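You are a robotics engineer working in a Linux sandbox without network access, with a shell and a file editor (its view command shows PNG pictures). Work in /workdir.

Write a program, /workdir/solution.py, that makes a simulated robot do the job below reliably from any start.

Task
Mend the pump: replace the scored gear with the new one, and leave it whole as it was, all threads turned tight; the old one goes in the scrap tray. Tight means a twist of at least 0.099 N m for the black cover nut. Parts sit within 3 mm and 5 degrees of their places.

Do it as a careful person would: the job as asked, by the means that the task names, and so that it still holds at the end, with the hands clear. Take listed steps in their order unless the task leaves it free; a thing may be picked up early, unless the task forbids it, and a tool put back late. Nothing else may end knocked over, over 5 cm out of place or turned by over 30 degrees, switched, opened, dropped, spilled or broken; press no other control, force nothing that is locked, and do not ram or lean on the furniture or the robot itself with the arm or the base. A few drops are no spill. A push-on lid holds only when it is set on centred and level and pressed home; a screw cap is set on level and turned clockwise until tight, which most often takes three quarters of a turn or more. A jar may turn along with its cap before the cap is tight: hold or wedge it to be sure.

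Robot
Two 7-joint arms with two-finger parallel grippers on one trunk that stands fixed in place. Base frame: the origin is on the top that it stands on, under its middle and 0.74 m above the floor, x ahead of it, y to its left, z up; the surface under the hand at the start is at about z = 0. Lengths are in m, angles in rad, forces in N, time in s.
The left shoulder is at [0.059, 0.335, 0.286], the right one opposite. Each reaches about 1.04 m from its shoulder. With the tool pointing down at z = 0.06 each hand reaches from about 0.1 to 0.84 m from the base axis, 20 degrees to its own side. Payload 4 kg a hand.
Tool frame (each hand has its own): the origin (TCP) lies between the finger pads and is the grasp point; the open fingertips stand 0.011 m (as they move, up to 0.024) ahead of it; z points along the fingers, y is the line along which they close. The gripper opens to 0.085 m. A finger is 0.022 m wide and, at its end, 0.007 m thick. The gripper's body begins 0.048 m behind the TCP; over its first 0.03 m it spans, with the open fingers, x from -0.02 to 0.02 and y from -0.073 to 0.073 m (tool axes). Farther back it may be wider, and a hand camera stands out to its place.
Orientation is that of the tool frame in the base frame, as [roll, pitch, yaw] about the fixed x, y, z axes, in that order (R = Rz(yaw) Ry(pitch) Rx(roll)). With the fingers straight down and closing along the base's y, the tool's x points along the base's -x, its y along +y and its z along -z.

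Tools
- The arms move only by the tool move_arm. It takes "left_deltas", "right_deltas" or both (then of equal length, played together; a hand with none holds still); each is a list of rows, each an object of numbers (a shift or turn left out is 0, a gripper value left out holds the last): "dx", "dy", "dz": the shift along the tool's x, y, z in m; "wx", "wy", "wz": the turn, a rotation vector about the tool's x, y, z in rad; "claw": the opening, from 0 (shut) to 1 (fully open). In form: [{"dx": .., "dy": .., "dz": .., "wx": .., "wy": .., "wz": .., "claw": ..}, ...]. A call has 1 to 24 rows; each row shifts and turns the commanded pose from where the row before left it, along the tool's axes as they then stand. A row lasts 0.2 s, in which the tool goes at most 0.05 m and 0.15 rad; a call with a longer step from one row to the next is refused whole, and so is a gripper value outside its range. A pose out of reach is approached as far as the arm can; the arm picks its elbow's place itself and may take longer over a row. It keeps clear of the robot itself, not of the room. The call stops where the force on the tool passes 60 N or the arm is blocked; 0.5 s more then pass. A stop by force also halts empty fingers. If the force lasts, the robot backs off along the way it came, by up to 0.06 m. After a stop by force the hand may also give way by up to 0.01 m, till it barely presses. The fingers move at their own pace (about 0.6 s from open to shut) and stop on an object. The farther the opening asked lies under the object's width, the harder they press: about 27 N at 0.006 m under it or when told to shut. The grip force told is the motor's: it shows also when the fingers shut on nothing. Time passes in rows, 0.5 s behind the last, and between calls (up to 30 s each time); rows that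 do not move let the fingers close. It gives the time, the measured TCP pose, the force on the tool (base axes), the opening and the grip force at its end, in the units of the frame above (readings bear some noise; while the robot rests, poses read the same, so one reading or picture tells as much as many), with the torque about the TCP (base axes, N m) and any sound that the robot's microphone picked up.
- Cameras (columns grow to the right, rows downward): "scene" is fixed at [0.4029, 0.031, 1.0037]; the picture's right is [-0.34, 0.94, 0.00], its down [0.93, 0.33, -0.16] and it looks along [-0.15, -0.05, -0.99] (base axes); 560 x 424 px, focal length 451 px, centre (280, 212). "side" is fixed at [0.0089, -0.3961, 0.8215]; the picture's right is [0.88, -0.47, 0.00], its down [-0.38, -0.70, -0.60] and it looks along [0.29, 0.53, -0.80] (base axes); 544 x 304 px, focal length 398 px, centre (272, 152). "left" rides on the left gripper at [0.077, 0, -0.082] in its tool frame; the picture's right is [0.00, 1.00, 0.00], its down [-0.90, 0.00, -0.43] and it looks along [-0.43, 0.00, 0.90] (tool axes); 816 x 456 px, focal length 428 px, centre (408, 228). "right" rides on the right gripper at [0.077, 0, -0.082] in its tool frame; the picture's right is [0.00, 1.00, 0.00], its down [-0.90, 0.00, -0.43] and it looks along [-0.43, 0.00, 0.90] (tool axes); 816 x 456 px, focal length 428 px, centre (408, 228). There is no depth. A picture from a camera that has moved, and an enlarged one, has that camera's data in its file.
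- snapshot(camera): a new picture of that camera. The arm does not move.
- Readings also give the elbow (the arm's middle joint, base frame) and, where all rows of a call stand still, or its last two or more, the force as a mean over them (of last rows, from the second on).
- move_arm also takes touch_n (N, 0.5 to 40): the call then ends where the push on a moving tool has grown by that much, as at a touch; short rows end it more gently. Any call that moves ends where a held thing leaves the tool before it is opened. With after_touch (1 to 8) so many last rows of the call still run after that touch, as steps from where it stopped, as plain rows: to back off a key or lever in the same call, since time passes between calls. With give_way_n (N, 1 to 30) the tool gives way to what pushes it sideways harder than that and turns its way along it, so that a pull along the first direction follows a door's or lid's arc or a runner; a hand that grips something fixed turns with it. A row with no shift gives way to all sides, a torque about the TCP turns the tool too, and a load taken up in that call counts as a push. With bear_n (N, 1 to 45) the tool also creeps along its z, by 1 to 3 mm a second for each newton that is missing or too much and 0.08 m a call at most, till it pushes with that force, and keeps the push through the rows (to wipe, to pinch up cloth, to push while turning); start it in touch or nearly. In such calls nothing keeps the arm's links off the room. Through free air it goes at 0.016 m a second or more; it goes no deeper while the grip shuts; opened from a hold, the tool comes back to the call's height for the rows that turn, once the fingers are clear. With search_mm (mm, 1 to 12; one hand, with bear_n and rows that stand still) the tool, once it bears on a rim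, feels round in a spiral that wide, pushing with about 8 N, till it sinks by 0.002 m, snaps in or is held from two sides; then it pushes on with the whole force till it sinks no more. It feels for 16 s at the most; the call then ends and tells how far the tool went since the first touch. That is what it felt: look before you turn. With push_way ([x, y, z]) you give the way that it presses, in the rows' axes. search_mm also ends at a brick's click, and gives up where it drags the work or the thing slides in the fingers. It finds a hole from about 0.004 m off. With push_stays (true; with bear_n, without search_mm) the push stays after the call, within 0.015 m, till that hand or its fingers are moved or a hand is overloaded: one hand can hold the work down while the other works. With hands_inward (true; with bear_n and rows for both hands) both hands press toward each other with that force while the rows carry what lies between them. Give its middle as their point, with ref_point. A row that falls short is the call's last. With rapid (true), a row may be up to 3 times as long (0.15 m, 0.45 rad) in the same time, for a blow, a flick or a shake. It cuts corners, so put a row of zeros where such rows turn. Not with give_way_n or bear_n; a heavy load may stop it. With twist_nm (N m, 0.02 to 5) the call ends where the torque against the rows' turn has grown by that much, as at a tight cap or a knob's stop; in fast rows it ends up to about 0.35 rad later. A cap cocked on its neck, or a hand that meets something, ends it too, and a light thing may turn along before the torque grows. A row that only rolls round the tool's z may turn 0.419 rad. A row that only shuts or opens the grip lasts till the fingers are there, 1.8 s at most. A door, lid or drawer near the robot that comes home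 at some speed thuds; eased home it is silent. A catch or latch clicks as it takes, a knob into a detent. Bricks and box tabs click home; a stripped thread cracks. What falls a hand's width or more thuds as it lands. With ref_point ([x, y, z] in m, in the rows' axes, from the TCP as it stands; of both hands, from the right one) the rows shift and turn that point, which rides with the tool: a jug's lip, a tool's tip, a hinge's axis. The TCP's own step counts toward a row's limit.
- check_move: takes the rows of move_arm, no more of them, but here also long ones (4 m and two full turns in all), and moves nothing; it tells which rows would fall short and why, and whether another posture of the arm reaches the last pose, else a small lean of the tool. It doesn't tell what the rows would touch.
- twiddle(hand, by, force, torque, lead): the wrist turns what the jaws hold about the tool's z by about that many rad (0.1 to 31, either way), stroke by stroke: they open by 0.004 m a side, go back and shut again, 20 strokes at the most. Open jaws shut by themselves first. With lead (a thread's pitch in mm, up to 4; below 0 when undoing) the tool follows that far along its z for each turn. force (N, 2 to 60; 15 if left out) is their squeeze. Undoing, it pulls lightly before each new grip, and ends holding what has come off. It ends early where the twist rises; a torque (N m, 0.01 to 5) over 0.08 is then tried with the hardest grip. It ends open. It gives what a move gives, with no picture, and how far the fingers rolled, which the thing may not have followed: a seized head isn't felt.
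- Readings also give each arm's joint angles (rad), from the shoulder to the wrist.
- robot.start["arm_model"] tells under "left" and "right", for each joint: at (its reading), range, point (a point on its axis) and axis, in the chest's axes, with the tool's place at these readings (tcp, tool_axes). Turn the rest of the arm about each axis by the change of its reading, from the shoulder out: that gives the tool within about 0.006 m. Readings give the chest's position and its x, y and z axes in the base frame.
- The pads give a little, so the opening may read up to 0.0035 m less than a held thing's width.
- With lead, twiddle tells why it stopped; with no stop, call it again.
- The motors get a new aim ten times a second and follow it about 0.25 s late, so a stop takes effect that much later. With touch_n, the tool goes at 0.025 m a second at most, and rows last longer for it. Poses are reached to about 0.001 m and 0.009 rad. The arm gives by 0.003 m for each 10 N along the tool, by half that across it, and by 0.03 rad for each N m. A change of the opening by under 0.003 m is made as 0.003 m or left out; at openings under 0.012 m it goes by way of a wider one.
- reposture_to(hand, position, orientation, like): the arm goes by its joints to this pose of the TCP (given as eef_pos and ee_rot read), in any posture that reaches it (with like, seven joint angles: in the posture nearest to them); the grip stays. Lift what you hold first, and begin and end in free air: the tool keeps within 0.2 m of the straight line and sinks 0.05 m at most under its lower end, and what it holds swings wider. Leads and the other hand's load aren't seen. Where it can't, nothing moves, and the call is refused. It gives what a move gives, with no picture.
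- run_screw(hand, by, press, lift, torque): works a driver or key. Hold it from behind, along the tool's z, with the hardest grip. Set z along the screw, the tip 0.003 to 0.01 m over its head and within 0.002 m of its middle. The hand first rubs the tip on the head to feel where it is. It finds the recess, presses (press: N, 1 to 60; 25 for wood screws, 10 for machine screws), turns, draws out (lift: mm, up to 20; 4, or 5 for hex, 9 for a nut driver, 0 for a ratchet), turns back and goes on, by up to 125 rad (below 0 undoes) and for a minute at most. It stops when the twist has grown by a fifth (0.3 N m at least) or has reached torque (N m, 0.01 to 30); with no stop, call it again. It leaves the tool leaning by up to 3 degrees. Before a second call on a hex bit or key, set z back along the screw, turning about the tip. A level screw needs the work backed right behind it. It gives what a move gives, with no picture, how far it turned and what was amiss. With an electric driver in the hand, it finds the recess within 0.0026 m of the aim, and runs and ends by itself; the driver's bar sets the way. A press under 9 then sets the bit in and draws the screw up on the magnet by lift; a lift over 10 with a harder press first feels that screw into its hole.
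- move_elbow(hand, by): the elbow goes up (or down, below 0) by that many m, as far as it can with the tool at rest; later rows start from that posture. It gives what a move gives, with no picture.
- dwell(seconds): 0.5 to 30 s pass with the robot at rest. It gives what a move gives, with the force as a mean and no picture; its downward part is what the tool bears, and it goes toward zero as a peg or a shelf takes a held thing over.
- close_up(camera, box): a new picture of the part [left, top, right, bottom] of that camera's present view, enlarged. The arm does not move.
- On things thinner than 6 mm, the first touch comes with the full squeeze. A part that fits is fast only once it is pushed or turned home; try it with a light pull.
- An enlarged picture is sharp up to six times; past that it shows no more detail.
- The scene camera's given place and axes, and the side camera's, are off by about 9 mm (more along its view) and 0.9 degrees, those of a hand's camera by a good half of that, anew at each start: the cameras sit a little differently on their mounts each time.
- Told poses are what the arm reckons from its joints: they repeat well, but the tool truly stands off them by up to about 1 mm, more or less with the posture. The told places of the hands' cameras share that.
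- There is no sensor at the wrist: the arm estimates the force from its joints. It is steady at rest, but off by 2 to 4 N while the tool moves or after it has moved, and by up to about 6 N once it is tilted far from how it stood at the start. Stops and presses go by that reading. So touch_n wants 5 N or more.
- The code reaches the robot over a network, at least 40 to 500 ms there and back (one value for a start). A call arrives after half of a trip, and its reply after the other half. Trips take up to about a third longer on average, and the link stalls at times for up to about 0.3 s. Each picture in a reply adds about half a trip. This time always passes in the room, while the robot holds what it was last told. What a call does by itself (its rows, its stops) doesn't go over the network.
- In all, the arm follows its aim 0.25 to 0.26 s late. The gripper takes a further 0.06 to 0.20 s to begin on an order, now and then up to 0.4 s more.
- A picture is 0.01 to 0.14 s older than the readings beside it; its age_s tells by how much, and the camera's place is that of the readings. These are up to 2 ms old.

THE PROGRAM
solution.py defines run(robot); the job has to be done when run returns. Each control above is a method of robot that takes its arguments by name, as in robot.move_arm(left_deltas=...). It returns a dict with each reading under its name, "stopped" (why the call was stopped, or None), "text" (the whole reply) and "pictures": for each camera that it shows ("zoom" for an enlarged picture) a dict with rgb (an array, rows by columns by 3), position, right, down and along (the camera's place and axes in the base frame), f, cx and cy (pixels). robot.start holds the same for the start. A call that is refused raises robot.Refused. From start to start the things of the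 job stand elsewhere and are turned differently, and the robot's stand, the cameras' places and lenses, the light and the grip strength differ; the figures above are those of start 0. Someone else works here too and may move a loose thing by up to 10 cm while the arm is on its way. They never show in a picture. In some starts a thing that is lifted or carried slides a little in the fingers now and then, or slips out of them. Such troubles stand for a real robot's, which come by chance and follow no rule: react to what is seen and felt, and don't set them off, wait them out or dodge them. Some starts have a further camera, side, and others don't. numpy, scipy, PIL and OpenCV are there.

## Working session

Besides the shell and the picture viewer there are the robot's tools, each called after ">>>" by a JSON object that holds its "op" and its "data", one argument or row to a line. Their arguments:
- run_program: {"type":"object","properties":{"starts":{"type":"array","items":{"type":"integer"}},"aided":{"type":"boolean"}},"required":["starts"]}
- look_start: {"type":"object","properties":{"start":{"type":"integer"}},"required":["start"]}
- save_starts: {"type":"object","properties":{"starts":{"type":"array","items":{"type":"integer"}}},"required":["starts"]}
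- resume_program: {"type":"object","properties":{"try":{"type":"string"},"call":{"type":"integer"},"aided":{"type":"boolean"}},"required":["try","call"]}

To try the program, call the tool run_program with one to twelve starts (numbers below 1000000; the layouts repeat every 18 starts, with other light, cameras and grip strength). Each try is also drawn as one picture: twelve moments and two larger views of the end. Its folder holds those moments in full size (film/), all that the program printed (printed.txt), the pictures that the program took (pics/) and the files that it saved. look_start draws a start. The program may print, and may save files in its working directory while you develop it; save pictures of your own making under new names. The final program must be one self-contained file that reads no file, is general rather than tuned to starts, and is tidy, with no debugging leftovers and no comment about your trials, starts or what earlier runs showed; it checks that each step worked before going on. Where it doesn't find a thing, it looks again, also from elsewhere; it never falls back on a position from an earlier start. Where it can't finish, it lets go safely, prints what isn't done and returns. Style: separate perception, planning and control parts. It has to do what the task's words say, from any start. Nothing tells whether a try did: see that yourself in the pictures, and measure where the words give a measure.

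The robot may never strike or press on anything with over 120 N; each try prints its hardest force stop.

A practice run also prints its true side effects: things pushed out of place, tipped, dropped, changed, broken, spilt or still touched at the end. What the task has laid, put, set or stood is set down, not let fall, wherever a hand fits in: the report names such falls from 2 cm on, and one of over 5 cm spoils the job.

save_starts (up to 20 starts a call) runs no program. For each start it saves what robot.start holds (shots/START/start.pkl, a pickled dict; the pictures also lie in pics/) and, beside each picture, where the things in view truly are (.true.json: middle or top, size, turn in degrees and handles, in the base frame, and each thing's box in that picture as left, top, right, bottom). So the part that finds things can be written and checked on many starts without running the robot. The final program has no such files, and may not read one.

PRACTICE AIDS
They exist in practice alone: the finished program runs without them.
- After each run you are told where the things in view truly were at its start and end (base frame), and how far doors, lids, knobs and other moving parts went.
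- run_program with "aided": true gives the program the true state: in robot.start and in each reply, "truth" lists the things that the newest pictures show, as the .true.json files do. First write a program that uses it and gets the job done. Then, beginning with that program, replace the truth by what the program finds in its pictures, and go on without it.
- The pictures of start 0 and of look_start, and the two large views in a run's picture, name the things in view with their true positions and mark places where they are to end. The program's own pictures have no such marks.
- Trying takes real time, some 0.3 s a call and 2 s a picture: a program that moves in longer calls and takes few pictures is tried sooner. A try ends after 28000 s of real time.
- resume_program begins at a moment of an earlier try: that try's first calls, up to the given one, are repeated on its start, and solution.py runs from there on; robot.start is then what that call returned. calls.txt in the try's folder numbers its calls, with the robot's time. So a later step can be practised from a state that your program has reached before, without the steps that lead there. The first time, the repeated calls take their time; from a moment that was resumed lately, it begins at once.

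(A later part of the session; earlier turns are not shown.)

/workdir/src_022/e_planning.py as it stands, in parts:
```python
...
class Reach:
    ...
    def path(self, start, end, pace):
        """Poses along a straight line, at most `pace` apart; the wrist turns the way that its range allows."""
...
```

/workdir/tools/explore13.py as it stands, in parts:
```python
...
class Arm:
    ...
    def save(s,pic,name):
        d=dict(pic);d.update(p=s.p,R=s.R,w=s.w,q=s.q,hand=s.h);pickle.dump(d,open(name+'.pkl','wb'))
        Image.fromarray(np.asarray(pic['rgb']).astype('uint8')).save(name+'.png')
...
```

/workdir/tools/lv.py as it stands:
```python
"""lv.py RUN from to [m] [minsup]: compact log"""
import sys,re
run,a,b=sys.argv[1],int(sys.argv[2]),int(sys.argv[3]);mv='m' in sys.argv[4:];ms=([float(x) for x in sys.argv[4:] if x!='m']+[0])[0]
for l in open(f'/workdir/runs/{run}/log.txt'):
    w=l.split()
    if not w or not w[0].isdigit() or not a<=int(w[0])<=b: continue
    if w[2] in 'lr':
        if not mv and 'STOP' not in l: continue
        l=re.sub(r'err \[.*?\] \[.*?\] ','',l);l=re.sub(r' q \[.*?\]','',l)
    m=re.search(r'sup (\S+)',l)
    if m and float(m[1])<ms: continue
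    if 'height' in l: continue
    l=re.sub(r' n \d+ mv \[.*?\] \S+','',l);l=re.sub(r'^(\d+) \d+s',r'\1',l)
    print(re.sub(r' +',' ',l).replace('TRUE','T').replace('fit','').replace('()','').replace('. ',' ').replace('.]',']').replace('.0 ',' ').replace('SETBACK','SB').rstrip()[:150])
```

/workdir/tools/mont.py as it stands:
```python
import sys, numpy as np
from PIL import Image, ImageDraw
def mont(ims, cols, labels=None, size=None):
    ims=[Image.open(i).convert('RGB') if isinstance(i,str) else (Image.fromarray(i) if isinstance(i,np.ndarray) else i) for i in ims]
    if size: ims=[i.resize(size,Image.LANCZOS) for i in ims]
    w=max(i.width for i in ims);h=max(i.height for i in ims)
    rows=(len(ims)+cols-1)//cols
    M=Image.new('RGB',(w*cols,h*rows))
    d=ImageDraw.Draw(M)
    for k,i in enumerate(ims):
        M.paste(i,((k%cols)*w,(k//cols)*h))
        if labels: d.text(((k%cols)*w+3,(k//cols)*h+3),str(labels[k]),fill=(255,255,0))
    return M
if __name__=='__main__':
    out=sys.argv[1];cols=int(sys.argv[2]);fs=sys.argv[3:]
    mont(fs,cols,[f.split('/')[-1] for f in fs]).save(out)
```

```bash
cd /workdir && cat src/f_control.py src/g_job.py
```

```text
# ======================================================================================
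# Control
# ======================================================================================

WIDEST = 0.085
ROLL_STEP = 0.24
FLIP = pose(turn=math.pi * X)


class Arm:
    """One arm with its hand and camera.

    The robot takes steps from the pose that it was last told, so that pose is tracked as `aim`.
    """

    def __init__(self, robot, name):
        self.robot, self.name = robot, name
        self.reach = Reach(robot.start, name)
        self.load, self.strength = None, 0.0
        self.read(robot.start)
        self.aim = self.pose
        self.camera = Camera(self, robot.start["pictures"][name])
        self.rest = self.reach.untwisted((0.42, self.reach.side * max(0.4, abs(self.pose[1, 3])), 0.44))

    def read(self, reply):
        position, angles, self.opening, self.squeeze, elbow = (
            reply[f"{self.name}_{key}"] for key in ("eef_pos", "ee_rot", "width", "finger_force", "elbow"))
        self.pose = pose(position, Rotation.from_euler("xyz", angles).as_rotvec()) @ FLIP
        self.elbow = np.array(elbow)

    def call(self, control, **arguments):
        try:
            reply = getattr(self.robot, control)(**arguments)
        except self.robot.Refused as why:
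            self.aim = self.pose
            raise Setback(f"the robot refused {control}: {why}") from why
        self.read(reply)
        return reply

    def play(self, steps, **options):
        """Runs through steps, each a pose of the hand or an opening of the jaws; tells why it stopped early."""
        stopped = None
        while steps and not stopped:
            rows = []
            for step in steps[:24]:
                if np.ndim(step):
                    move = FLIP @ inverse(self.aim) @ step @ FLIP
                    values = map(float, (*move[:3, 3], *turn_of(move)))
                    rows.append(dict(zip(("dx", "dy", "dz", "wx", "wy", "wz"), values)))
                    self.aim = step
                else:
                    rows.append({"claw": float(step / WIDEST)})
            stopped = self.call("move_arm", **{f"{self.name}_deltas": rows}, **options)["stopped"]
            steps = steps[24:]
        if stopped:
            self.aim = self.pose
        if self.load and (self.opening < self.load.grip.width - 4 * MM or "left the tool" in (stopped or "")):
            part, self.load = self.load, None
            raise Slip(part)
        return stopped

    def run(self, steps, **options):
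        """Runs through steps that nothing should stop."""
        stopped = self.play(steps, **options)
        if stopped:
            raise Setback(f"the {self.name} arm {stopped}")

    def way_to(self, target, pace=0.04):
        """Steps to a pose, which make up for most of what the hand is now off its aim."""
        self.aim = blend(self.aim, self.pose, 0.6)
        return self.reach.path(self.aim, target, pace)

    def go(self, target, pace=0.04):
        self.run(self.way_to(target, pace) + [target])
        distance, angle = apart(self.pose, target)
        if distance > 6 * MM or angle > 0.06:
            self.aim = self.pose
            raise Setback(f"the {self.name} hand did not get where it was sent")

    def feel(self, target, force, pace=5 * MM):
        """Goes toward a pose until it meets this force; tells whether it did."""
        return bool(self.play(self.way_to(target, pace), touch_n=force))

    def slide(self, rise, force, pace=5 * MM):
        """Goes straight up or down until it meets this force; tells whether it did."""
        return bool(self.play(self.reach.path(self.aim, shifted(self.aim, rise * Z), pace), touch_n=force))

    def set_jaws(self, opening):
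        self.run([opening])

    def lowest(self):
        """How far the fingertips or the load reach below the grasp point."""
        hanging = -carry(self.load.place, self.load.outline(0))[:, 2].min() if self.load else 0
        return max(hanging, 0.025)

    def rise(self):
        """Goes straight up to where it clears everything on the bench."""
        height = CARRY_HEIGHT + self.lowest()
        if self.pose[2, 3] < height - 5 * MM:
            self.run(self.reach.path(self.aim, at_height(self.aim, height), 0.025))

    def travel(self, target):
        """Goes over everything on the bench to a pose, or to above it if it is low."""
        self.rise()
        self.go(at_height(target, max(target[2, 3], CARRY_HEIGHT + self.lowest())))
        self.lift_elbow()

    def lift_elbow(self):
        if self.reach.swing(self.pose, self.elbow) > 0.1 and abs(self.reach.twist(self.pose)) < 2.2:
            with contextlib.suppress(Setback):
                self.call("move_elbow", hand=self.name, by=0.3)

    def unwind(self):
        """Goes to the rest pose and takes the posture that all later moves assume."""
        raised = upright((0.4, self.pose[1, 3], 0.42), yaw_of(self.pose))
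        self.run([blend(self.aim, raised, share) for share in np.linspace(0.125, 1, 8)])
        angles = Rotation.from_matrix((self.rest @ FLIP)[:3, :3]).as_euler("xyz")
        self.call("reposture_to", hand=self.name, position=self.rest[:3, 3].tolist(), orientation=angles.tolist(),
                  like=self.reach.elbow_up(self.rest))
        self.aim = self.pose
        self.lift_elbow()

    def shut(self, part, opening=0.0, first=()):
        """Shuts the jaws on a part that they stand round, after some last steps."""
        self.run([*first, opening])
        if abs(self.opening - part.grip.width) > 2.5 * MM:
            raise Setback(f"the jaws did not close on the {part.name}")
        if opening == 0:
            self.strength = self.squeeze

    def screw(self, nut, angle):
        """Steps that turn the hand about a nut, following its thread."""
        count = math.ceil(abs(angle) / ROLL_STEP)
        axis = inverse(self.pose) @ nut.pose
        return [self.aim @ axis @ along_thread(angle * k / count) @ inverse(axis) for k in range(1, count + 1)]

    def wind_to(self, hand, opening):
        """Opens the jaws and rolls the wrist round what they stand over, to this pose."""
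        self.aim = blend(self.aim, self.pose, 0.6)
        turn = self.reach.twist(hand) - self.reach.twist(self.aim)
        count = max(1, math.ceil(abs(turn) / ROLL_STEP))
        unturned = hand @ pose(turn=-turn * Z)
        steps = [blend(self.aim, unturned, k / count) @ pose(turn=turn * k / count * Z) for k in range(1, count + 1)]
        self.run([opening, *steps, hand], rapid=True)

    def twiddle(self, angle, torque):
        """Turns a nut clockwise by about this angle; tells whether it met this torque. It ends open."""
        stopped = self.call("twiddle", hand=self.name, by=angle, lead=PITCH, torque=torque)["stopped"]
        self.aim = self.pose
        return "torque asked for" in (stopped or "")


class Hands:
    """Picks parts up and puts them in place with either arm, looking before and after each move that matters."""

    def __init__(self, robot, scene, planner):
        self.scene, self.planner = scene, planner
        self.arms = [Arm(robot, "left"), Arm(robot, "right")]

    def use(self, arm):
        """Makes this the arm at work; the other one rests."""
        if arm is not self.arm:
            self.arm.travel(self.arm.rest)
            self.arm = arm

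    def get_ready(self):
        for self.arm in self.arms:
            self.arm.unwind()
        for arm in reversed(self.arms):
            self.use(arm)
            self.calibrate(arm)

    def calibrate(self, arm):
        for x, y in ((0.34, 0.08), (0.3, 0.0), (0.38, 0.14)):
            arm.travel(arm.reach.untwisted((x, arm.reach.side * y, 0.3)))
            arm.set_jaws(WIDEST)
            arm.camera.find_pads()
            pictures = [arm.camera.view_pads((side,)) for side in (0, 1)]
            arm.set_jaws(NUT_GRIP.opening)
            if arm.camera.fit_mount(pictures + [arm.camera.view_pads((0, 1))]):
                return
        raise Trouble(f"the {arm.name} camera does not show the finger pads")

    def search(self, *things):
        """Looks for things from high above, from one place after another, and maps the bench."""
        arm, scene = self.arm, self.scene
        searches, views = [Search(scene, thing) for thing in things], []
        arm.rise()
        arm.set_jaws(WIDEST)
        for lookout in arm.reach.lookouts():
            arm.travel(lookout)
            views.append(arm.camera.view())
            scene.survey(views[-1])
            searches = [search for search in searches if not search.finds(arm.camera, views[-1])]
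            if not searches:
                arm.set_jaws(NUT_GRIP.opening)
                for view in (*views, arm.camera.view()):
                    scene.survey(view)
                return
        raise Trouble(f"the {searches[0].thing.name} is nowhere to be seen")

    def reach_for(self, part, seat=None, twist=0.0):
        """Brings open jaws round a part; gives the pose for the hand to shut in."""
        arm, hand = self.planner.grasp(sorted(self.arms, key=lambda arm: arm is not self.arm), part, seat, twist)
        self.use(arm)
        arm.rise()
        arm.set_jaws(part.grip.opening)
        arm.travel(hand)
        self.scene.confirm(arm.camera, part.host, part)
        _, hand = self.planner.grasp([arm], part, seat, twist)
        if apart(arm.pose, hand)[1] > 20 * DEG:
            arm.travel(hand)
        grasp = inverse(part.pose) @ hand
        top = max(part.corners(0)[:, 2].max(), STUD_TOP * MM if part.host is self.scene.pump else 0)
        arm.go(at_height(hand, top + 0.031), pace=0.02)
        self.scene.confirm(arm.camera, part)
        if arm.feel(part.pose @ grasp, 8):
            raise Setback(f"the fingers met something on their way to the {part.name}")
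        return part.pose @ grasp

    def pick_up(self, part, seat):
        """Takes a part, unless it is held already, and draws it clear of the pump if it is in or on it."""
        if self.arm.load is not part:
            hand = self.reach_for(part, seat)
            self.arm.shut(part, first=self.arm.way_to(hand))
            self.take_hold(part)
            if part.pose[2, 3] > TRAY_RIM * MM and self.arm.slide((PUMP_TOP + 3) * MM - part.pose[2, 3], 25):
                self.let_go(*part.former)
                raise Setback(f"the {part.name} does not come out")

    def take(self, part, seat):
        """Picks a part up; one that has fallen over is first rolled back onto its foot."""
        for _ in range(ATTEMPTS):
            if not part.fallen:
                return self.pick_up(part, seat)
            self.pick_up(part, self.planner.parking_seat(part))
            self.lay_down()
            self.search(part)
        raise Trouble(f"the {part.name} can't be stood up")

    def take_hold(self, part):
        part.former = part.pose, part.host
        self.scene.move(part, part.pose, self.arm)
        self.arm.load = part

    def goal(self, seat):
        """The pose that the held part is to take on its seat."""
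        part = self.arm.load
        goal = self.planner.goal(self.arm, part, inverse(part.place), seat)
        if goal is None:
            raise Setback(f"there is no place within reach for the {part.name}")
        return goal

    def hover(self, seat):
        """Carries the held part to above its seat and sees that this is there and free; gives the part's goal."""
        arm, part, scene = self.arm, self.arm.load, self.scene
        goal = self.goal(seat)
        for _ in range(ATTEMPTS):
            arm.travel(goal @ inverse(part.place))
            if seat.host:
                scene.look_at_load(arm)
                scene.confirm(arm.camera, seat.host)
            else:
                scene.bench.update(arm.camera.view())
            last, goal = goal, self.goal(seat)
            if apart(last, goal)[0] < 8 * MM and apart(last, goal)[1] < 45 * DEG:
                return goal
        raise Setback(f"no place stays free for the {part.name}")

    def set_down(self, seat):
        """Lowers the held part until it rests on its seat; gives its pose there."""
        arm, part = self.arm, self.arm.load
        goal = self.hover(seat)
        mouth = shifted(goal, seat.depth * Z)
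        arm.go(shifted(mouth, (16 if seat.host else 22) * MM * Z) @ inverse(part.place), pace=0.015)
        self.scene.look_at_load(arm)
        met = False
        if seat.depth:
            self.line_up(mouth)
        else:
            met = arm.feel(shifted(goal, 4 * MM * Z) @ inverse(part.place), 8)
        for height, pace in ((4 * MM, 3 * MM), (-2.5 * MM, 1.5 * MM)):
            drop = part.pose[2, 3] - goal[2, 3] - height
            met = met or (drop > 1 * MM and arm.slide(-drop, 7, pace))
        if part.pose[2, 3] - goal[2, 3] > 2 * MM:
            raise Setback(f"the {part.name} stopped short of its place")
        return goal

    def line_up(self, mouth):
        """Brings the held part down to just above a pose, in short steps that each put its miss right."""
        arm, part = self.arm, self.arm.load
        for gap in (10, 7, 5, 4, 3, 2.5, 2):
            arm.go(shifted(mouth, gap * MM * Z) @ inverse(part.place))
            miss = inverse(mouth) @ part.pose
            if gap <= 5 and length(miss[:2, 3]) < 0.35 * MM and length(turn_of(miss)) < 0.012:
                return

    def let_go(self, resting, host):
        part, self.arm.load = self.arm.load, None
        self.scene.move(part, resting, host)
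        self.arm.set_jaws(part.grip.opening)
        self.arm.rise()

    def lay_down(self):
        """Lays the held part on the mat by touch, however it sits in the fingers."""
        arm, part = self.arm, self.arm.load
        goal = self.hover(self.planner.parking_seat(part))
        arm.go(shifted(goal, 22 * MM * Z) @ inverse(part.place), pace=0.015)
        arm.slide(-24 * MM, 7, 2 * MM)
        self.let_go(goal, None)

    def deliver(self, part, seat):
        """Takes a part to its seat, lets go of it and sees that it is there."""
        self.take(part, seat)
        self.let_go(self.set_down(seat), seat.host)
        self.scene.confirm(self.arm.camera, part.host, part)

    def recover(self, setback, afresh):
        """Gets the hand clear after a setback and finds what is missing. To begin afresh, it lays its load down."""
        arm, scene = self.arm, self.scene
        if isinstance(setback, Slip):
            scene.move(setback.part, *setback.part.former)
        if not arm.load and arm.squeeze > 5:
            arm.set_jaws(np.clip(arm.opening + 8 * MM, NUT_GRIP.opening, WIDEST))
        arm.rise()
        lost = [setback.thing] if isinstance(setback, Missing) else [scene.pump, scene.tray] if afresh else []
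        if lost and arm.load:
            lost.append(arm.load)
            self.lay_down()
        if lost:
            self.search(*lost)


# ======================================================================================
# The job
# ======================================================================================

TIGHT = 0.099


class Job:
    """The steps of the repair. Each starts from what the scene holds, so it can be taken up again."""

    def __init__(self, robot):
        self.scene = Scene()
        self.planner = Planner(self.scene)
        self.hands = Hands(robot, self.scene, self.planner)

    def steps(self):
        def for_each_nut(words, action):
            return [(words.format(nut.name), functools.partial(action, nut, stud))
                    for nut, stud in zip(self.scene.nuts, STUDS)]

        return [("looking over the bench", self.prepare),
                *for_each_nut("taking off the {}", self.take_off_nut),
                ("taking off the cover", self.take_off_cover),
                ("scrapping the scored gear", self.scrap_old_gear),
                ("fitting the new gear", self.fit_new_gear),
                ("putting the cover back", self.put_on_cover),
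                *for_each_nut("putting the {} back", self.put_on_nut),
                *for_each_nut("tightening the {}", self.tighten),
                ("checking the work", self.check_work)]

    def attempt(self, step):
        """Does a step, and takes it up again after each setback."""
        setback = None
        for count in range(ATTEMPTS):
            try:
                if setback:
                    self.hands.recover(setback, afresh=count % 3 == 0)
                return step()
            except Setback as why:
                print(f"Setback: {why}.")
                setback = why
        raise Trouble(setback)

    def prepare(self):
        self.hands.get_ready()
        self.hands.search(self.scene.pump, self.scene.tray, self.scene.new_gear)

    def take_off_nut(self, nut, stud):
        if nut.host is self.scene.pump:
            self.unscrew(nut, stud)
        self.hands.deliver(nut, self.planner.parking_seat(nut))

    def take_off_cover(self):
        self.hands.deliver(self.scene.cover, self.planner.parking_seat(self.scene.cover))

    def scrap_old_gear(self):
        self.hands.deliver(self.scene.old_gear, self.planner.tray_seat())

    def fit_new_gear(self):
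        """Takes the new gear, sees how the drive gear's teeth stand, and lowers it between them."""
        hands, drive, gear = self.hands, self.scene.drive, self.scene.new_gear
        hands.take(gear, self.planner.gear_seat())
        arm, hand = hands.arm, hands.goal(self.planner.gear_seat()) @ inverse(gear.place)
        arm.travel(viewpoint(carry(drive.pose, drive.shape.face * MM * Z), yaw_of(hand), CARRY_HEIGHT + arm.lowest()))
        self.scene.confirm(arm.camera, self.scene.pump)
        if not self.scene.look_at(arm.camera, drive):
            raise Setback("the drive gear's teeth can't be made out")
        hands.deliver(gear, self.planner.gear_seat())

    def put_on_cover(self):
        self.hands.deliver(self.scene.cover, self.planner.cover_seat())

    def put_on_nut(self, nut, stud):
        """Sets a nut on its stud and runs it down, with a light grip, to just short of the cover."""
        hands, seat = self.hands, self.planner.nut_seat(stud)
        if nut.host is self.scene.pump:
            hands.reach_for(nut, twist=STROKE / 2)
        else:
            hands.take(nut, seat)
            goal = hands.set_down(seat)
            hands.arm.load = None
            nut.put(goal, self.scene.pump)
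            self.stroke(nut, -STROKE)
        for _ in range(16):
            squaring = self.regrip(nut, stud, STROKE / 2)
            left = (nut.place[2, 3] / MM - COVER_TOP) / PITCH * 2 * math.pi - 0.6
            if left < 0.3:
                return
            hands.arm.shut(nut, 12 * MM, squaring)
            self.stroke(nut, -min(left, STROKE))
        raise Trouble(f"the {nut.name} does not go down its thread")

    def tighten(self, nut, stud):
        """Turns a nut until it sits on the cover and no longer yields to a twist well over the one asked for."""
        if nut.host is not self.scene.pump:
            self.put_on_nut(nut, stud)
        self.hands.reach_for(nut, twist=30 * DEG)
        arm = self.hands.arm
        firm = float(np.clip(0.0064 * arm.strength, 1.2 * TIGHT, 1.6 * TIGHT))
        squaring = self.regrip(nut, stud, 30 * DEG)
        for torque in (firm,) * 8 + (1.1 * TIGHT,) * 3:
            arm.run(squaring)
            before = yaw_of(nut.pose)
            held = arm.twiddle(2.0, torque)
            if held:
                nut.place[2, 3] = COVER_TOP * MM
            nut.put(upright(nut.pose[:3, 3], yaw_of(arm.pose)), self.scene.pump)
            squaring = self.regrip(nut, stud, 30 * DEG)
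            turned = abs(wrap(yaw_of(nut.pose) - before, FLAT))
            if held and turned < 4 * DEG and nut.place[2, 3] < (COVER_TOP + 2.5) * MM:
                return print(f"The {nut.name} is tight: it stands firm against {torque:.3f} N m.")
        raise Trouble(f"the {nut.name} does not get tight")

    def check_work(self):
        """Sees from above that the cover and the nuts are on the pump and the scored gear is in the tray."""
        scene = self.scene
        self.hands.search(scene.pump, scene.tray)
        scene.confirm(self.hands.arm.camera, scene.cover, *scene.nuts, scene.old_gear)
        for part in (scene.new_gear, scene.cover, *scene.nuts):
            if part.host is not scene.pump:
                raise Trouble(f"the {part.name} is not on the pump")
        if scene.old_gear.host is not scene.tray:
            self.scrap_old_gear()

    def unscrew(self, nut, stud):
        """Turns a nut off its stud, stroke by stroke; it ends holding it."""
        self.hands.reach_for(nut, twist=-STROKE / 2)
        arm = self.hands.arm
        for count in range(16):
            arm.shut(nut, first=self.regrip(nut, stud, -STROKE / 2))
            if count == 0:
                self.stroke(nut, FLAT / 2)
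                if arm.opening > nut.grip.width + 0.8 * MM:
                    raise Setback(f"the jaws slip round the {nut.name}")
            self.stroke(nut, STROKE - (FLAT / 2 if count == 0 else 0))
            if nut.place[2, 3] > (THREAD_TOP + 0.3) * MM:
                held = inverse(arm.pose) @ nut.pose
                if not arm.slide(7 * MM, 8, pace=2 * MM):
                    nut.place[2, 3] = THREAD_TOP * MM
                    self.hands.take_hold(nut)
                    nut.place = held
                    return
        raise Trouble(f"the {nut.name} does not come off")

    def stroke(self, nut, angle):
        arm = self.hands.arm
        arm.run(arm.screw(nut, angle), rapid=True)
        nut.put(nut.pose @ along_thread(angle), self.scene.pump)

    def regrip(self, nut, stud, twist):
        """Opens the jaws, winds the wrist to about this twist and looks; gives steps that square them to the nut."""
        arm = self.hands.arm
        arm.wind_to(hand_on_nut(arm.reach, nut, twist), nut.grip.opening)
        self.scene.look_at_nut(arm.camera, nut, stud)
        return arm.way_to(hand_on_nut(arm.reach, nut, arm.reach.twist(arm.aim)))

    def withdraw(self):
        """Lays down what is still held, and takes the hand out of the way."""
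        hands = self.hands
        hands.recover(None, afresh=False)
        if hands.arm.load:
            hands.lay_down()
        hands.arm.travel(hands.arm.rest)


def run(robot):
    job = Job(robot)
    steps = job.steps()
    try:
        while steps:
            job.attempt(steps[0][1])
            steps.pop(0)
        print("The pump is mended.")
    except Exception as why:
        print(f"Stopped: {why}. Not done: {', '.join(name for name, _ in steps)}.")
    try:
        job.attempt(job.withdraw)
    except Exception as why:
        print(f"The hands are not clear: {why}.")
```

```bash
cd /workdir && ls runs/023_start52 | head -40; ls runs/023_start52/pics | sed -n 1,200p | tr '\n' ' ' | cut -c1-3000; python tools/lv.py 023_start52 70 110 | cut -c1-200; cat tools/fits.py tools/dev.py
```

```text
calls.txt
film
film.png
fits.pkl
log.txt
pics
printed.txt
solution.py
state0.pkl
state1.pkl
stateS105.pkl
stateS129.pkl
stateS153.pkl
stateS177.pkl
stateS201.pkl
stateS225.pkl
stateS249.pkl
stateS273.pkl
stateS297.pkl
stateS321.pkl
stateS345.pkl
stateS393.pkl
stateS398.pkl
000_left.json 000_left.png 000_right.json 000_right.png 000_scene.json 000_scene.png 000_side.json 000_side.png 009_right.json 009_right.png 010_zoom.json 010_zoom.png 012_zoom.json 012_zoom.png 014_zoom.json 014_zoom.png 019_left.json 019_left.png 020_zoom.json 020_zoom.png 021_zoom.json 021_zoom.png 024_zoom.json 024_zoom.png 028_left.json 028_left.png 029_zoom.json 029_zoom.png 030_zoom.json 030_zoom.png 031_zoom.json 031_zoom.png 034_left.json 034_left.png 035_zoom.json 035_zoom.png 037_left.json 037_left.png 042_zoom.json 042_zoom.png 043_zoom.json 043_zoom.png 045_zoom.json 045_zoom.png 049_left.json 049_left.png 055_left.json 055_left.png 061_left.json 061_left.png 067_left.json 067_left.png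 073_left.json 073_left.png 079_left.json 079_left.png 084_left.json 084_left.png 089_left.json 089_left.png 094_left.json 094_left.png 099_left.json 099_left.png 106_left.json 106_left.png 108_left.json 108_left.png 111_left.json 111_left.png 113_left.json 113_left.png 115_left.json 115_left.png 118_left.json 118_left.png 120_left.json 120_left.png 122_left.json 122_left.png 125_left.json 125_left.png 127_left.json 127_left.png 129_left.json 129_left.png 132_left.json 132_left.png 134_left.json 134_left.png 136_left.json 136_left.png 139_left.json 139_left.png 141_left.json 141_left.png 143_left.json 143_left.png 146_left.json 146_left.png 148_left.json 148_left.png 150_left.json 150_left.png 152_left.json 152_left.png 155_left.json 155_left.png 157_left.json 157_left.png 159_left.json 159_left.png 161_left.json 161_left.png 164_left.json 164_left.png 166_left.json 166_left.png 168_left.json 168_left.png 170_left.json 170_left.png 173_left.json 173_left.png 175_left.json 175_left.png 177_left.json 177_left.png 179_left.json 179_left.png 182_left.json 182_left.png 184_left.json 184_left.png 186_left.json 186_left.png 188_left.json 188_left.png 191_left.json 191_left.png 193_left.json 193_left.png 195_left.json 195_left.png 197_left.json 197_left.png 199_left.json 199_left.png 202_left.json 202_left.png 204_left.json 204_left.png 206_left.json 206_left.png 208_left.json 208_left.png 210_left.json 210_left.png 213_left.json 213_left.png 215_left.json 215_left.png 217_left.json 217_left.png 219_left.json 219_left.png 221_left.json 221_left.png 224_left.json 224_left.png 226_left.json 226_left.png 228_left.json 228_left.png 230_left.json 230_left.png 232_left.json 232_left.png 235_left.json 235_left.png 237_left.json 237_left.png 239_left.json 239_left.png 241_left.json 241_left.png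 243_left.json 243_left.png 245_left.json 245_left.png 248_left.json 248_left.png 250_left.json 250_left.png 252_left.json 252_left.png 254_left.json 254_left.png 256_left.json 256_left.png 
73 #27 pump(True) (223.1 -88.7 0.8) y-0.1 t0.2 sup 0.87 T [224 -89 51] -90 0
73 #27 nut (223.3 -37.6 83.8) y120.5 t0 sup 0.88 T [224 -38 88] 31 0
77 #28 pump(True) (223.5 -88.5 0.6) y-0.1 t0 sup 0.89 T [224 -89 51] -90 0
77 #28 nut (223.4 -37.4 84.3) y0.8 t0 sup 0.91 T [224 -38 89] -89 0
105 SB no place stays free for the first nut
105 STEP 1 taking off the first nut
from dev import *
from mont import mont
from PIL import Image
def pics(run): return [f for f in sorted(glob.glob(f'/workdir/runs/{run}/pics/*.png')) if not os.path.basename(f).startswith('000')]
def fits(run): return pickle.load(open(f'/workdir/runs/{run}/fits.pkl','rb'))
def viewof(run,f):
    rgb=np.array(Image.open(pics(run)[f['n']-1]).convert('RGB'))
    v=View(dict(rgb=rgb,f=f['f'],cx=f['centre'][0]+.5,cy=f['centre'][1]+.5),f['camera'])
    for h in f['hidden']: cv2.fillConvexPoly(v.clear,h,0)
    return v
def show(items,out='view/o.png',cols=2,size=None,crop=None,scale=1):
    ims=[]
    for run,n in items:
        F=[f for f in fits(run) if f['n']==n];v=viewof(run,F[0])
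        ims.append(overlay(v,[(eval(f['key']),f['T']) for f in F],crop=crop,scale=scale))
    mont(ims,cols,[f'{r} {n}' for r,n in items],size).save('/workdir/'+out)
import sys,glob,pickle,os,time
sys.path.insert(0,'/workdir/tools')
for f in sorted(glob.glob('/workdir/src/[a-%s]_*.py'%os.environ.get('UPTO','z'))): exec(compile(open(f).read(),f,'exec'))
from rect import load,rect,save
np.set_printoptions(precision=3,suppress=True,linewidth=200)
FL=pose(turn=X*math.pi)
def handof(d):
    T=np.eye(4);T[:3,:3]=d['R'];T[:3,3]=d['p'];return T@FL
MOUNTS={k:FL@v for k,v in pickle.load(open('/workdir/view/mounts.pkl','rb')).items()}
def oldview(n):
    d=load(n);m=MOUNTS[n[9:].split('/')[0]+d['hand'][0]];H=handof(d);v=View(d,H@m)
    for b in finger_boxes(d['w']): v.hide(carry(inverse(m),b))
    return v,H
def overlay(view,items,scale=1,gamma=0.7,crop=None):
    """items: (shape, pose in base)"""
    im=cv2.resize((255*(view.rgb/255)**gamma).astype('u1'),None,fx=scale,fy=scale,interpolation=cv2.INTER_CUBIC)
    im[cv2.resize(view.clear,None,fx=scale,fy=scale,interpolation=cv2.INTER_NEAREST)==0,2]//=2
    allp=[]
    for shape,T in items:
        T=inverse(view.camera)@T;p,t=sighted(shape,view,T)
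        if not len(p): continue
        px,n=view.lines(T,p,t);o,s=view.nearest_edges(px,n,3);allp.append(px)
        for q,a,b in zip((px+.5)*scale-.5,o,s):
            cv2.circle(im,tuple(np.round(q*16).astype(int)),int(16*0.8),(0,255,0) if abs(a)<1 and b>.3 else (255,0,0),-1,cv2.LINE_AA,4)
    if crop and allp:
        c=np.concatenate(allp);c=(c.min(0)+c.max(0))/2*scale;w,h=crop
        x=int(np.clip(c[0]-w/2,0,max(0,im.shape[1]-w)));y=int(np.clip(c[1]-h/2,0,max(0,im.shape[0]-h)));im=im[y:y+h,x:x+w]
    return im
def fmt(T): return '(%.1f %.1f %.1f) yaw %.1f tilt %.1f'%(*(T[:3,3]*1e3),yaw_of(T)/DEG,tilt_of(T)/DEG)
```

```bash
cd /workdir && sed -n 78,106p runs/023_start52/calls.txt | cut -c1-160; cat tools/devtail.py; cat tools/mont.py; python - <<'E'
import sys; sys.path.insert(0,'tools')
from mont import mont
from PIL import Image
import numpy as np
ims=[np.array(Image.open(f'runs/023_start52/pics/{n}_left.png').convert('RGB')) for n in ('028','084','089','094')]
mont(ims,2,['028','084','089','094'],None).save('view/o.png')
E
```

```text
78 173.6 s move_arm
79 178.0 s move_arm
80 179.5 s move_arm
81 180.9 s move_arm
82 185.0 s move_arm
83 185.3 s snapshot
84 189.5 s move_arm
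85 189.7 s snapshot
86 193.8 s move_arm
87 194.1 s snapshot
88 198.2 s move_arm
89 198.4 s snapshot
90 202.5 s move_arm
91 202.8 s snapshot
92 206.9 s move_arm
93 207.1 s snapshot
94 211.3 s move_arm
95 211.5 s snapshot
96 215.8 s move_arm
97 216.1 s snapshot
98 220.2 s move_arm
99 220.4 s snapshot
100 224.5 s move_arm
101 224.8 s snapshot
102 229.1 s move_arm
103 229.3 s snapshot
104 233.4 s move_arm
105 233.7 s snapshot
106 238.0 s move_arm


# ---- development tail (never part of the final file) ----
import pickle, base64, time, traceback
LOG = open('log.txt', 'a', buffering=1)
np.set_printoptions(precision=2, suppress=True, linewidth=200)
CALL = [0, 0.0, 0]; FITS = []; JOB = []
def log(*a): print(CALL[0], '%.0fs' % CALL[1], *a, file=LOG)
def fmt(T): return '(%.1f %.1f %.1f) y%.1f t%.1f' % (*(T[:3, 3] * 1e3), yaw_of(T) / DEG, tilt_of(T) / DEG)
TRUTH = []
class Proxy:
    def __init__(self, robot): self.real = robot; self.start = robot.start; self.Refused = robot.Refused
    def __getattr__(self, control):
        def f(**k):
            try: r = getattr(self.real, control)(**k)
            except self.Refused as e:
                log('REFUSED', control, e); raise
            CALL[0] += 1; CALL[1] = r.get('time', CALL[1])
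            if control in ('snapshot', 'close_up'): CALL[2] += 1
            if 'truth' in r: TRUTH[:] = r['truth']
            return r
        return f
_call = Arm.call
def call(self, control, **k):
    r = _call(self, control, **k); n = self.name
    rows = k.get(n + '_deltas', ())
    snd = [l for l in r['text'].split('\n') if l.startswith(('sound', 'fingers rolled', 'note', 'short'))]
    log(' ', n[0], control[:4], len(rows), ' '.join('%s %.3g' % (a[:3], b) for a, b in k.items() if a in ('touch_n', 'torque')), fmt(self.pose), 'err', np.round((self.pose[:3, 3] - self.aim[:3, 3]) * 1e3, 1), np.round(turn_of(self.pose @ inverse(self.aim)) * 1e3).astype(int),
        'w %.1f ff %.0f' % (self.opening * 1e3, self.squeeze), 'F', np.round(r[n + '_wrist_force']).astype(int), 'q', np.round(np.array(r[n + '_joint angles'])[[2, 6]], 1), ('STOP ' + r['stopped'][:95]) if r['stopped'] else '', snd or '')
    return r
Arm.call = call
_view = View.__init__
def view(self, picture, camera):
    _view(self, picture, camera); self.n = CALL[2]; self.hidden = []
    self.told = np.eye(4); self.told[:3] = np.column_stack([picture[key] for key in ("right", "down", "along", "position")])
View.__init__ = view
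_hide = View.hide
def hide(self, points): _hide(self, points); self.hidden.append(cv2.convexHull(np.round(self.pixels(points)).astype(np.int32)))
View.hide = hide
def shapekey(s):
    for k in ('pump_shape(True)', 'pump_shape(False)', 'cover_shape()', 'gear_shape()', 'gear_shape(True)', 'gear_shape(True, PUMP_TOP - POCKET_FLOOR)', 'nut_shape()', 'tray_shape()'):
        if eval(k) is s: return k
def near_truth(T, key):
    word = {'pump': 'pump body', 'cove': 'cover', 'gear': 'gear', 'nut_': 'nut', 'tray': 'tray'}[key[:4]]
    c = [t for t in TRUTH if t['name'].endswith(word) and 'centre' in t]
    if not c: return ''
    t = min(c, key=lambda t: length(np.array(t['centre'][:2]) - T[:2, 3]))
    return 'TRUE %s %s %s' % (np.array(t['centre']) * 1e3, t.get('yaw'), t.get('tilt'))
_locate = locate
def locate(shape, view, frame, spans, spread, within, tries=3):
    t = time.process_time(); T, s = _locate(shape, view, frame, spans, spread, within, tries); key = shapekey(shape); E = frame @ within
    if not QUIET[0]: log('   fit#%d' % view.n, key.replace('_shape', '')[:11], fmt(T), 'sup %.2f' % s, 'n', len(sighted(shape, view, inverse(view.camera) @ T)[0]), 'mv', np.round((T[:3, 3] - E[:3, 3]) * 1e3, 1), '%.1f' % (wrap(yaw_of(T) - yaw_of(E)) / DEG), near_truth(T, key))
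    FITS.append(dict(n=view.n, key=key, camera=view.camera, told=view.told, f=view.f, centre=view.centre, hidden=view.hidden, frame=frame, spans=spans, spread=spread, within=within, T=T, s=s, hand=JOB[0].hands.arm.pose, arm=JOB[0].hands.arm.name, load=JOB[0].hands.arm.load and JOB[0].hands.arm.load.name))
    return T, s
QUIET = [0]; _fit_loose = fit_loose
def fit_loose(shape, view, spot, floors):
    QUIET[0] = 1; T, s = _fit_loose(shape, view, spot, floors); QUIET[0] = 0; key = shapekey(shape)
    log('   loose#%d' % view.n, key.replace('_shape', '')[:11], fmt(T), 'sup %.2f' % s, near_truth(T, key)); return T, s
_fit_mount = Camera.fit_mount
def fit_mount(self, p):
    ok = _fit_mount(self, p); d = inverse(self.told_mount) @ self.mount; log('MOUNT', ok, d[:3, 3] * 1e3, turn_of(d) * 1e3); return ok
Camera.fit_mount = fit_mount
_ho = height_over
def height_over(*a):
    h = _ho(*a); log('   height %.2f' % (h * 1e3)); return h
_si = Setback.__init__
def si(self, *a): Exception.__init__(self, *a); log('SETBACK', *a)
Setback.__init__ = si
def things(job): return list(job.scene.things)
def get_state(job):
    b = job.scene.bench
    return dict(arm=job.hands.arm.name, arms={a.name: dict(aim=a.aim, rest=a.rest, strength=a.strength, mount=a.camera.mount, told=a.camera.told_mount, f=a.camera.whole.f, load=a.load and a.load.name) for a in job.hands.arms},
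                things={t.name: (t.host and t.host.name, t.place, shapekey(t.shape), t.fallen) for t in things(job)}, former={t.name: (t.former[0], t.former[1] and t.former[1].name) for t in things(job) if t.former}, bench=(np.packbits(b.bare), b.mat, np.packbits(b.foreign)), call=CALL[0])
def set_state(job, s):
    names = {t.name: t for t in things(job) + job.hands.arms}; job.hands.arm = names[s['arm']]; CALL[0] = s['call']; b = job.scene.bench
    for a in job.hands.arms:
        d = s['arms'][a.name]; a.aim = d['aim']; a.rest = d['rest']; a.camera.mount = d['mount']; a.camera.told_mount = d['told']; a.load = names.get(d['load']); a.strength = d.get('strength', 25)
    for n, (h, p, k, fa) in s['things'].items(): names[n].host = names.get(h); names[n].place = p; names[n].shape = eval(k); names[n].fallen = fa
    for n, (p, h) in s.get('former', {}).items(): names[n].former = p, names.get(h)
    b.bare, b.foreign = (np.unpackbits(s['bench'][k])[:b.bare.size].reshape(b.bare.shape) > 0 for k in (0, 2)); b.mat = s['bench'][1]
    b.heights = 4 * b.CELL * cv2.distanceTransform(b.foreign.astype(np.uint8), cv2.DIST_L2, 5)
RESUME = None; UNTIL = None; ONLY = None
#OPTIONS
_init = Job.__init__
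NOW = [0]
_recover = Hands.recover
def recover(self, setback, afresh):
    kind = type(setback).__name__; who = getattr(setback, 'part', None) or getattr(setback, 'thing', None)
    s = get_state(JOB[0]); s.update(step=NOW[0], arm_model=JOB[0].model[0], chest=JOB[0].model[1], setback=(kind, who and who.name))
    if setback: pickle.dump(s, open('stateS%d.pkl' % CALL[0], 'wb'))
    return _recover(self, setback, afresh)
Hands.recover = recover
def init(self, robot):
    self.pending = None
    if RESUME:
        s = pickle.loads(base64.b64decode(RESUME)); real = robot.start
        r = robot
        if 'left_eef_pos' not in real: real = robot.real.dwell(seconds=0.5); s['call'] += 1
        r.start = dict(real, arm_model=s['arm_model'], pictures={n: dict(rgb=np.zeros((456, 816, 3)), f=d['f'], cx=408., cy=228., right=X, down=Y, along=Z, position=Z) for n, d in s['arms'].items()})
        r.start.setdefault('chest position', s['chest']); _init(self, r); set_state(self, s); self.first = s['step']
        if 'setback' in s: self.pending = eval(s['setback'][0])(([t for t in things(self) if t.name == s['setback'][1]] + ['resumed'])[0])
        self.model = s['arm_model'], s['chest']
    else:
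        _init(self, robot); self.first = 0; self.model = robot.start['arm_model'], robot.start['chest position']
    JOB.append(self)
Job.__init__ = init
_steps = Job.steps
def steps(self):
    def wrapped(k, name, f):
        def g():
            log('STEP', k, name); NOW[0] = k
            if self.pending: p, self.pending = self.pending, None; raise p
            s = get_state(self); s.update(step=k, arm_model=self.model[0], chest=self.model[1])
            if not os.path.exists('state%d.pkl' % k): pickle.dump(s, open('state%d.pkl' % k, 'wb'))
            f()
        return g
    return [(name, wrapped(k, name, f)) for k, (name, f) in enumerate(_steps(self)) if self.first <= k < (UNTIL or 99) and (not ONLY or k in ONLY)]
Job.steps = steps
import os
_attempt = Job.attempt
def attempt(self, step):
    try: return _attempt(self, step)
    except Exception: log('Error', traceback.format_exc()); raise
Job.attempt = attempt
_run = run
def run(robot):
    try: _run(Proxy(robot))
    except Exception: print(traceback.format_exc()[-500:]); log(traceback.format_exc())
    finally: pickle.dump(FITS, open('fits.pkl', 'wb'))
import sys, numpy as np
from PIL import Image, ImageDraw
def mont(ims, cols, labels=None, size=None):
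    ims=[Image.open(i).convert('RGB') if isinstance(i,str) else (Image.fromarray(i) if isinstance(i,np.ndarray) else i) for i in ims]
    if size: ims=[i.resize(size,Image.LANCZOS) for i in ims]
    w=max(i.width for i in ims);h=max(i.height for i in ims)
    rows=(len(ims)+cols-1)//cols
    M=Image.new('RGB',(w*cols,h*rows))
    d=ImageDraw.Draw(M)
    for k,i in enumerate(ims):
        M.paste(i,((k%cols)*w,(k//cols)*h))
        if labels: d.text(((k%cols)*w+3,(k//cols)*h+3),str(labels[k]),fill=(255,255,0))
    return M
if __name__=='__main__':
    out=sys.argv[1];cols=int(sys.argv[2]);fs=sys.argv[3:]
    mont(fs,cols,[f.split('/')[-1] for f in fs]).save(out)
```

View /workdir/view/o.png

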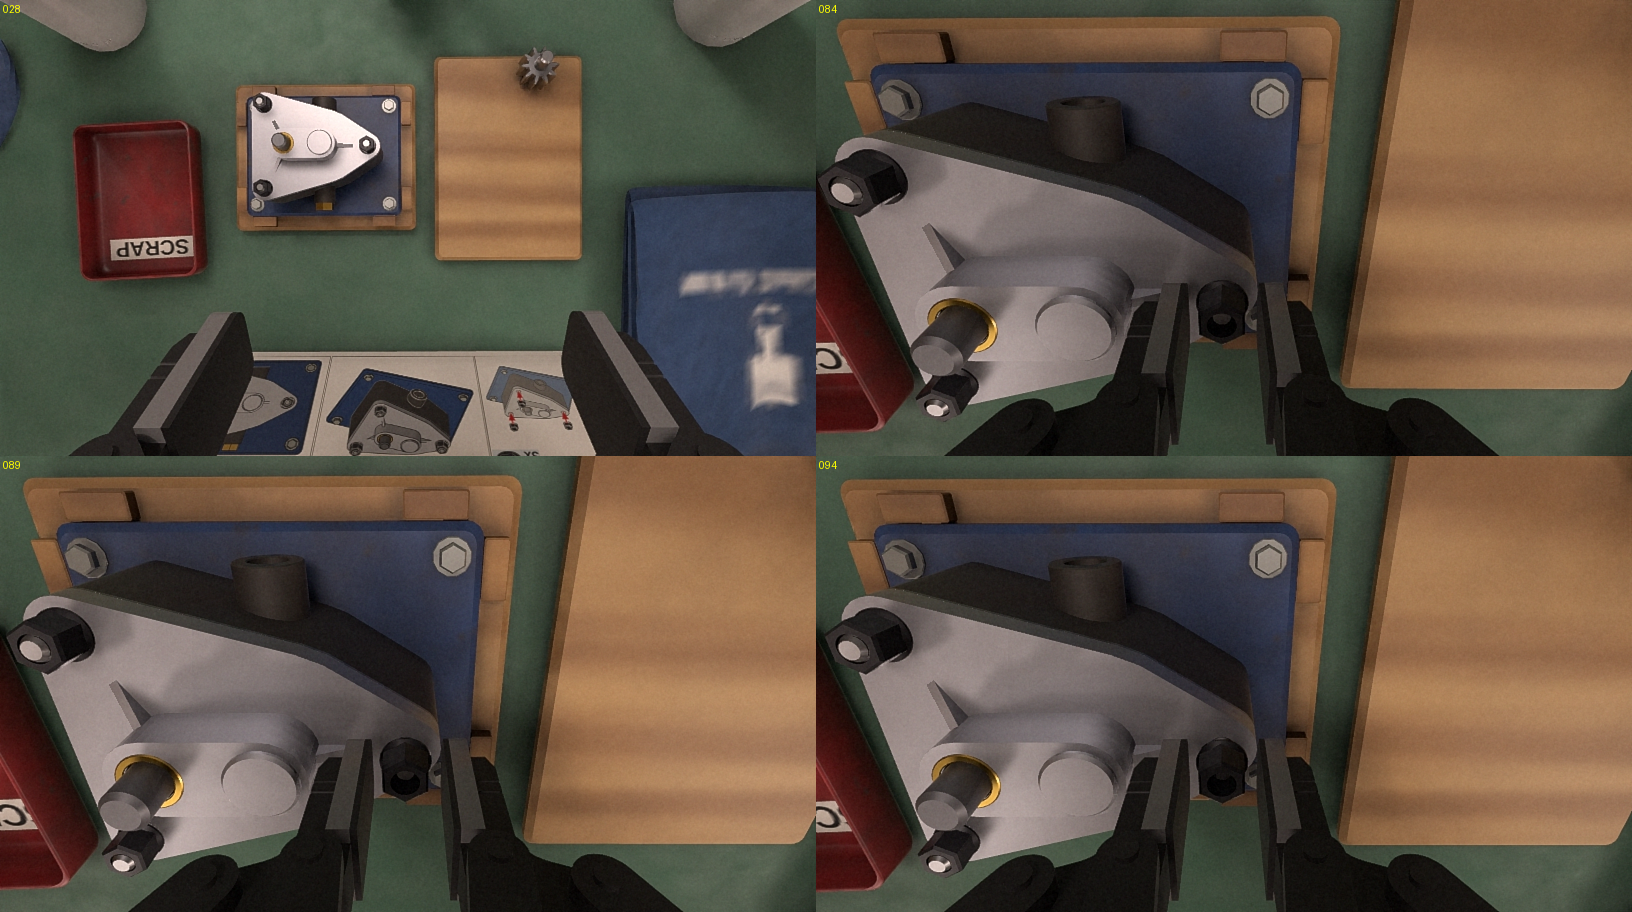

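```bash
cd /workdir && grep -n "" runs/023_start52/log.txt | sed -n '/^[0-9]*:7[89] /,/^[0-9]*:90 /p' | cut -c1-150 | head -12; python - <<'E'
import sys; sys.path.insert(0,'tools')
from mont import mont
from PIL import Image
import numpy as np
ns=('106','108','111','113')
ims=[np.array(Image.open(f'runs/023_start52/pics/{n}_left.png').convert('RGB')) for n in ns]
mont(ims,2,ns,(612,342)).save('view/o.png')
E
```

```text
91:78 174s   l move 2  (224.2 -37.4 110.0) y-179.3 t0.2 err [ 0.6  0.  -1.4] [-2 -3 -1] w 12.7 ff 36 F [ 0 -1  0] q [-0.3  1.7]  
92:79 178s   l move 18  (223.1 -37.7 110.8) y60.8 t0.2 err [ 0.4  0.3 -1.4] [ 4 -4  0] w 12.7 ff 36 F [-1 -1  0] q [ 0.8 -1.7]  
93:80 180s   l move 4 tou 8 (222.9 -37.2 117.6) y60.7 t0.2 err [ 0.2  0.8 -1.6] [ 4 -4 -2] w 12.7 ff 36 F [-1 -1  0] q [ 0.8 -1.7]  
94:81 181s   l move 2  (223.1 -37.7 145.2) y60.6 t0.2 err [ 0.4  0.3 -1.5] [ 2 -3 -3] w 12.7 ff 36 F [-1 -1 -1] q [ 0.8 -1.7]  
95:82 185s   l move 17  (367.2 -186.3 145.1) y-59.9 t0.2 err [ 0.2  0.1 -1.6] [-4  3  3] w 12.7 ff 36 F [-1  1  2] q [0.2 0.1]  
96:84 190s   l move 16  (379.6 20.0 147.0) y179.8 t0.1 err [0.1 0.3 0.3] [ 2  0 -3] w 12.7 ff 36 F [-2  0  0] q [-0.3  2.2]  
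97:86 194s   l move 16  (367.0 -186.5 146.1) y-60.2 t0.2 err [-0.  -0.1 -0.6] [ 2  1 -3] w 12.7 ff 35 F [0 1 0] q [0.3 0.1]  
98:88 198s   l move 16  (378.8 20.0 146.5) y-179.8 t0.3 err [-0.7  0.3 -0.2] [-1 -2  4] w 12.7 ff 36 F [ 0 -1  2] q [-0.3  2.2]  
99:90 202s   l move 16  (366.9 -186.4 146.9) y-60.2 t0.3 err [-0.1  0.   0.2] [ 1 -2 -3] w 12.7 ff 36 F [0 2 1] q [0.2 0.1]  
```

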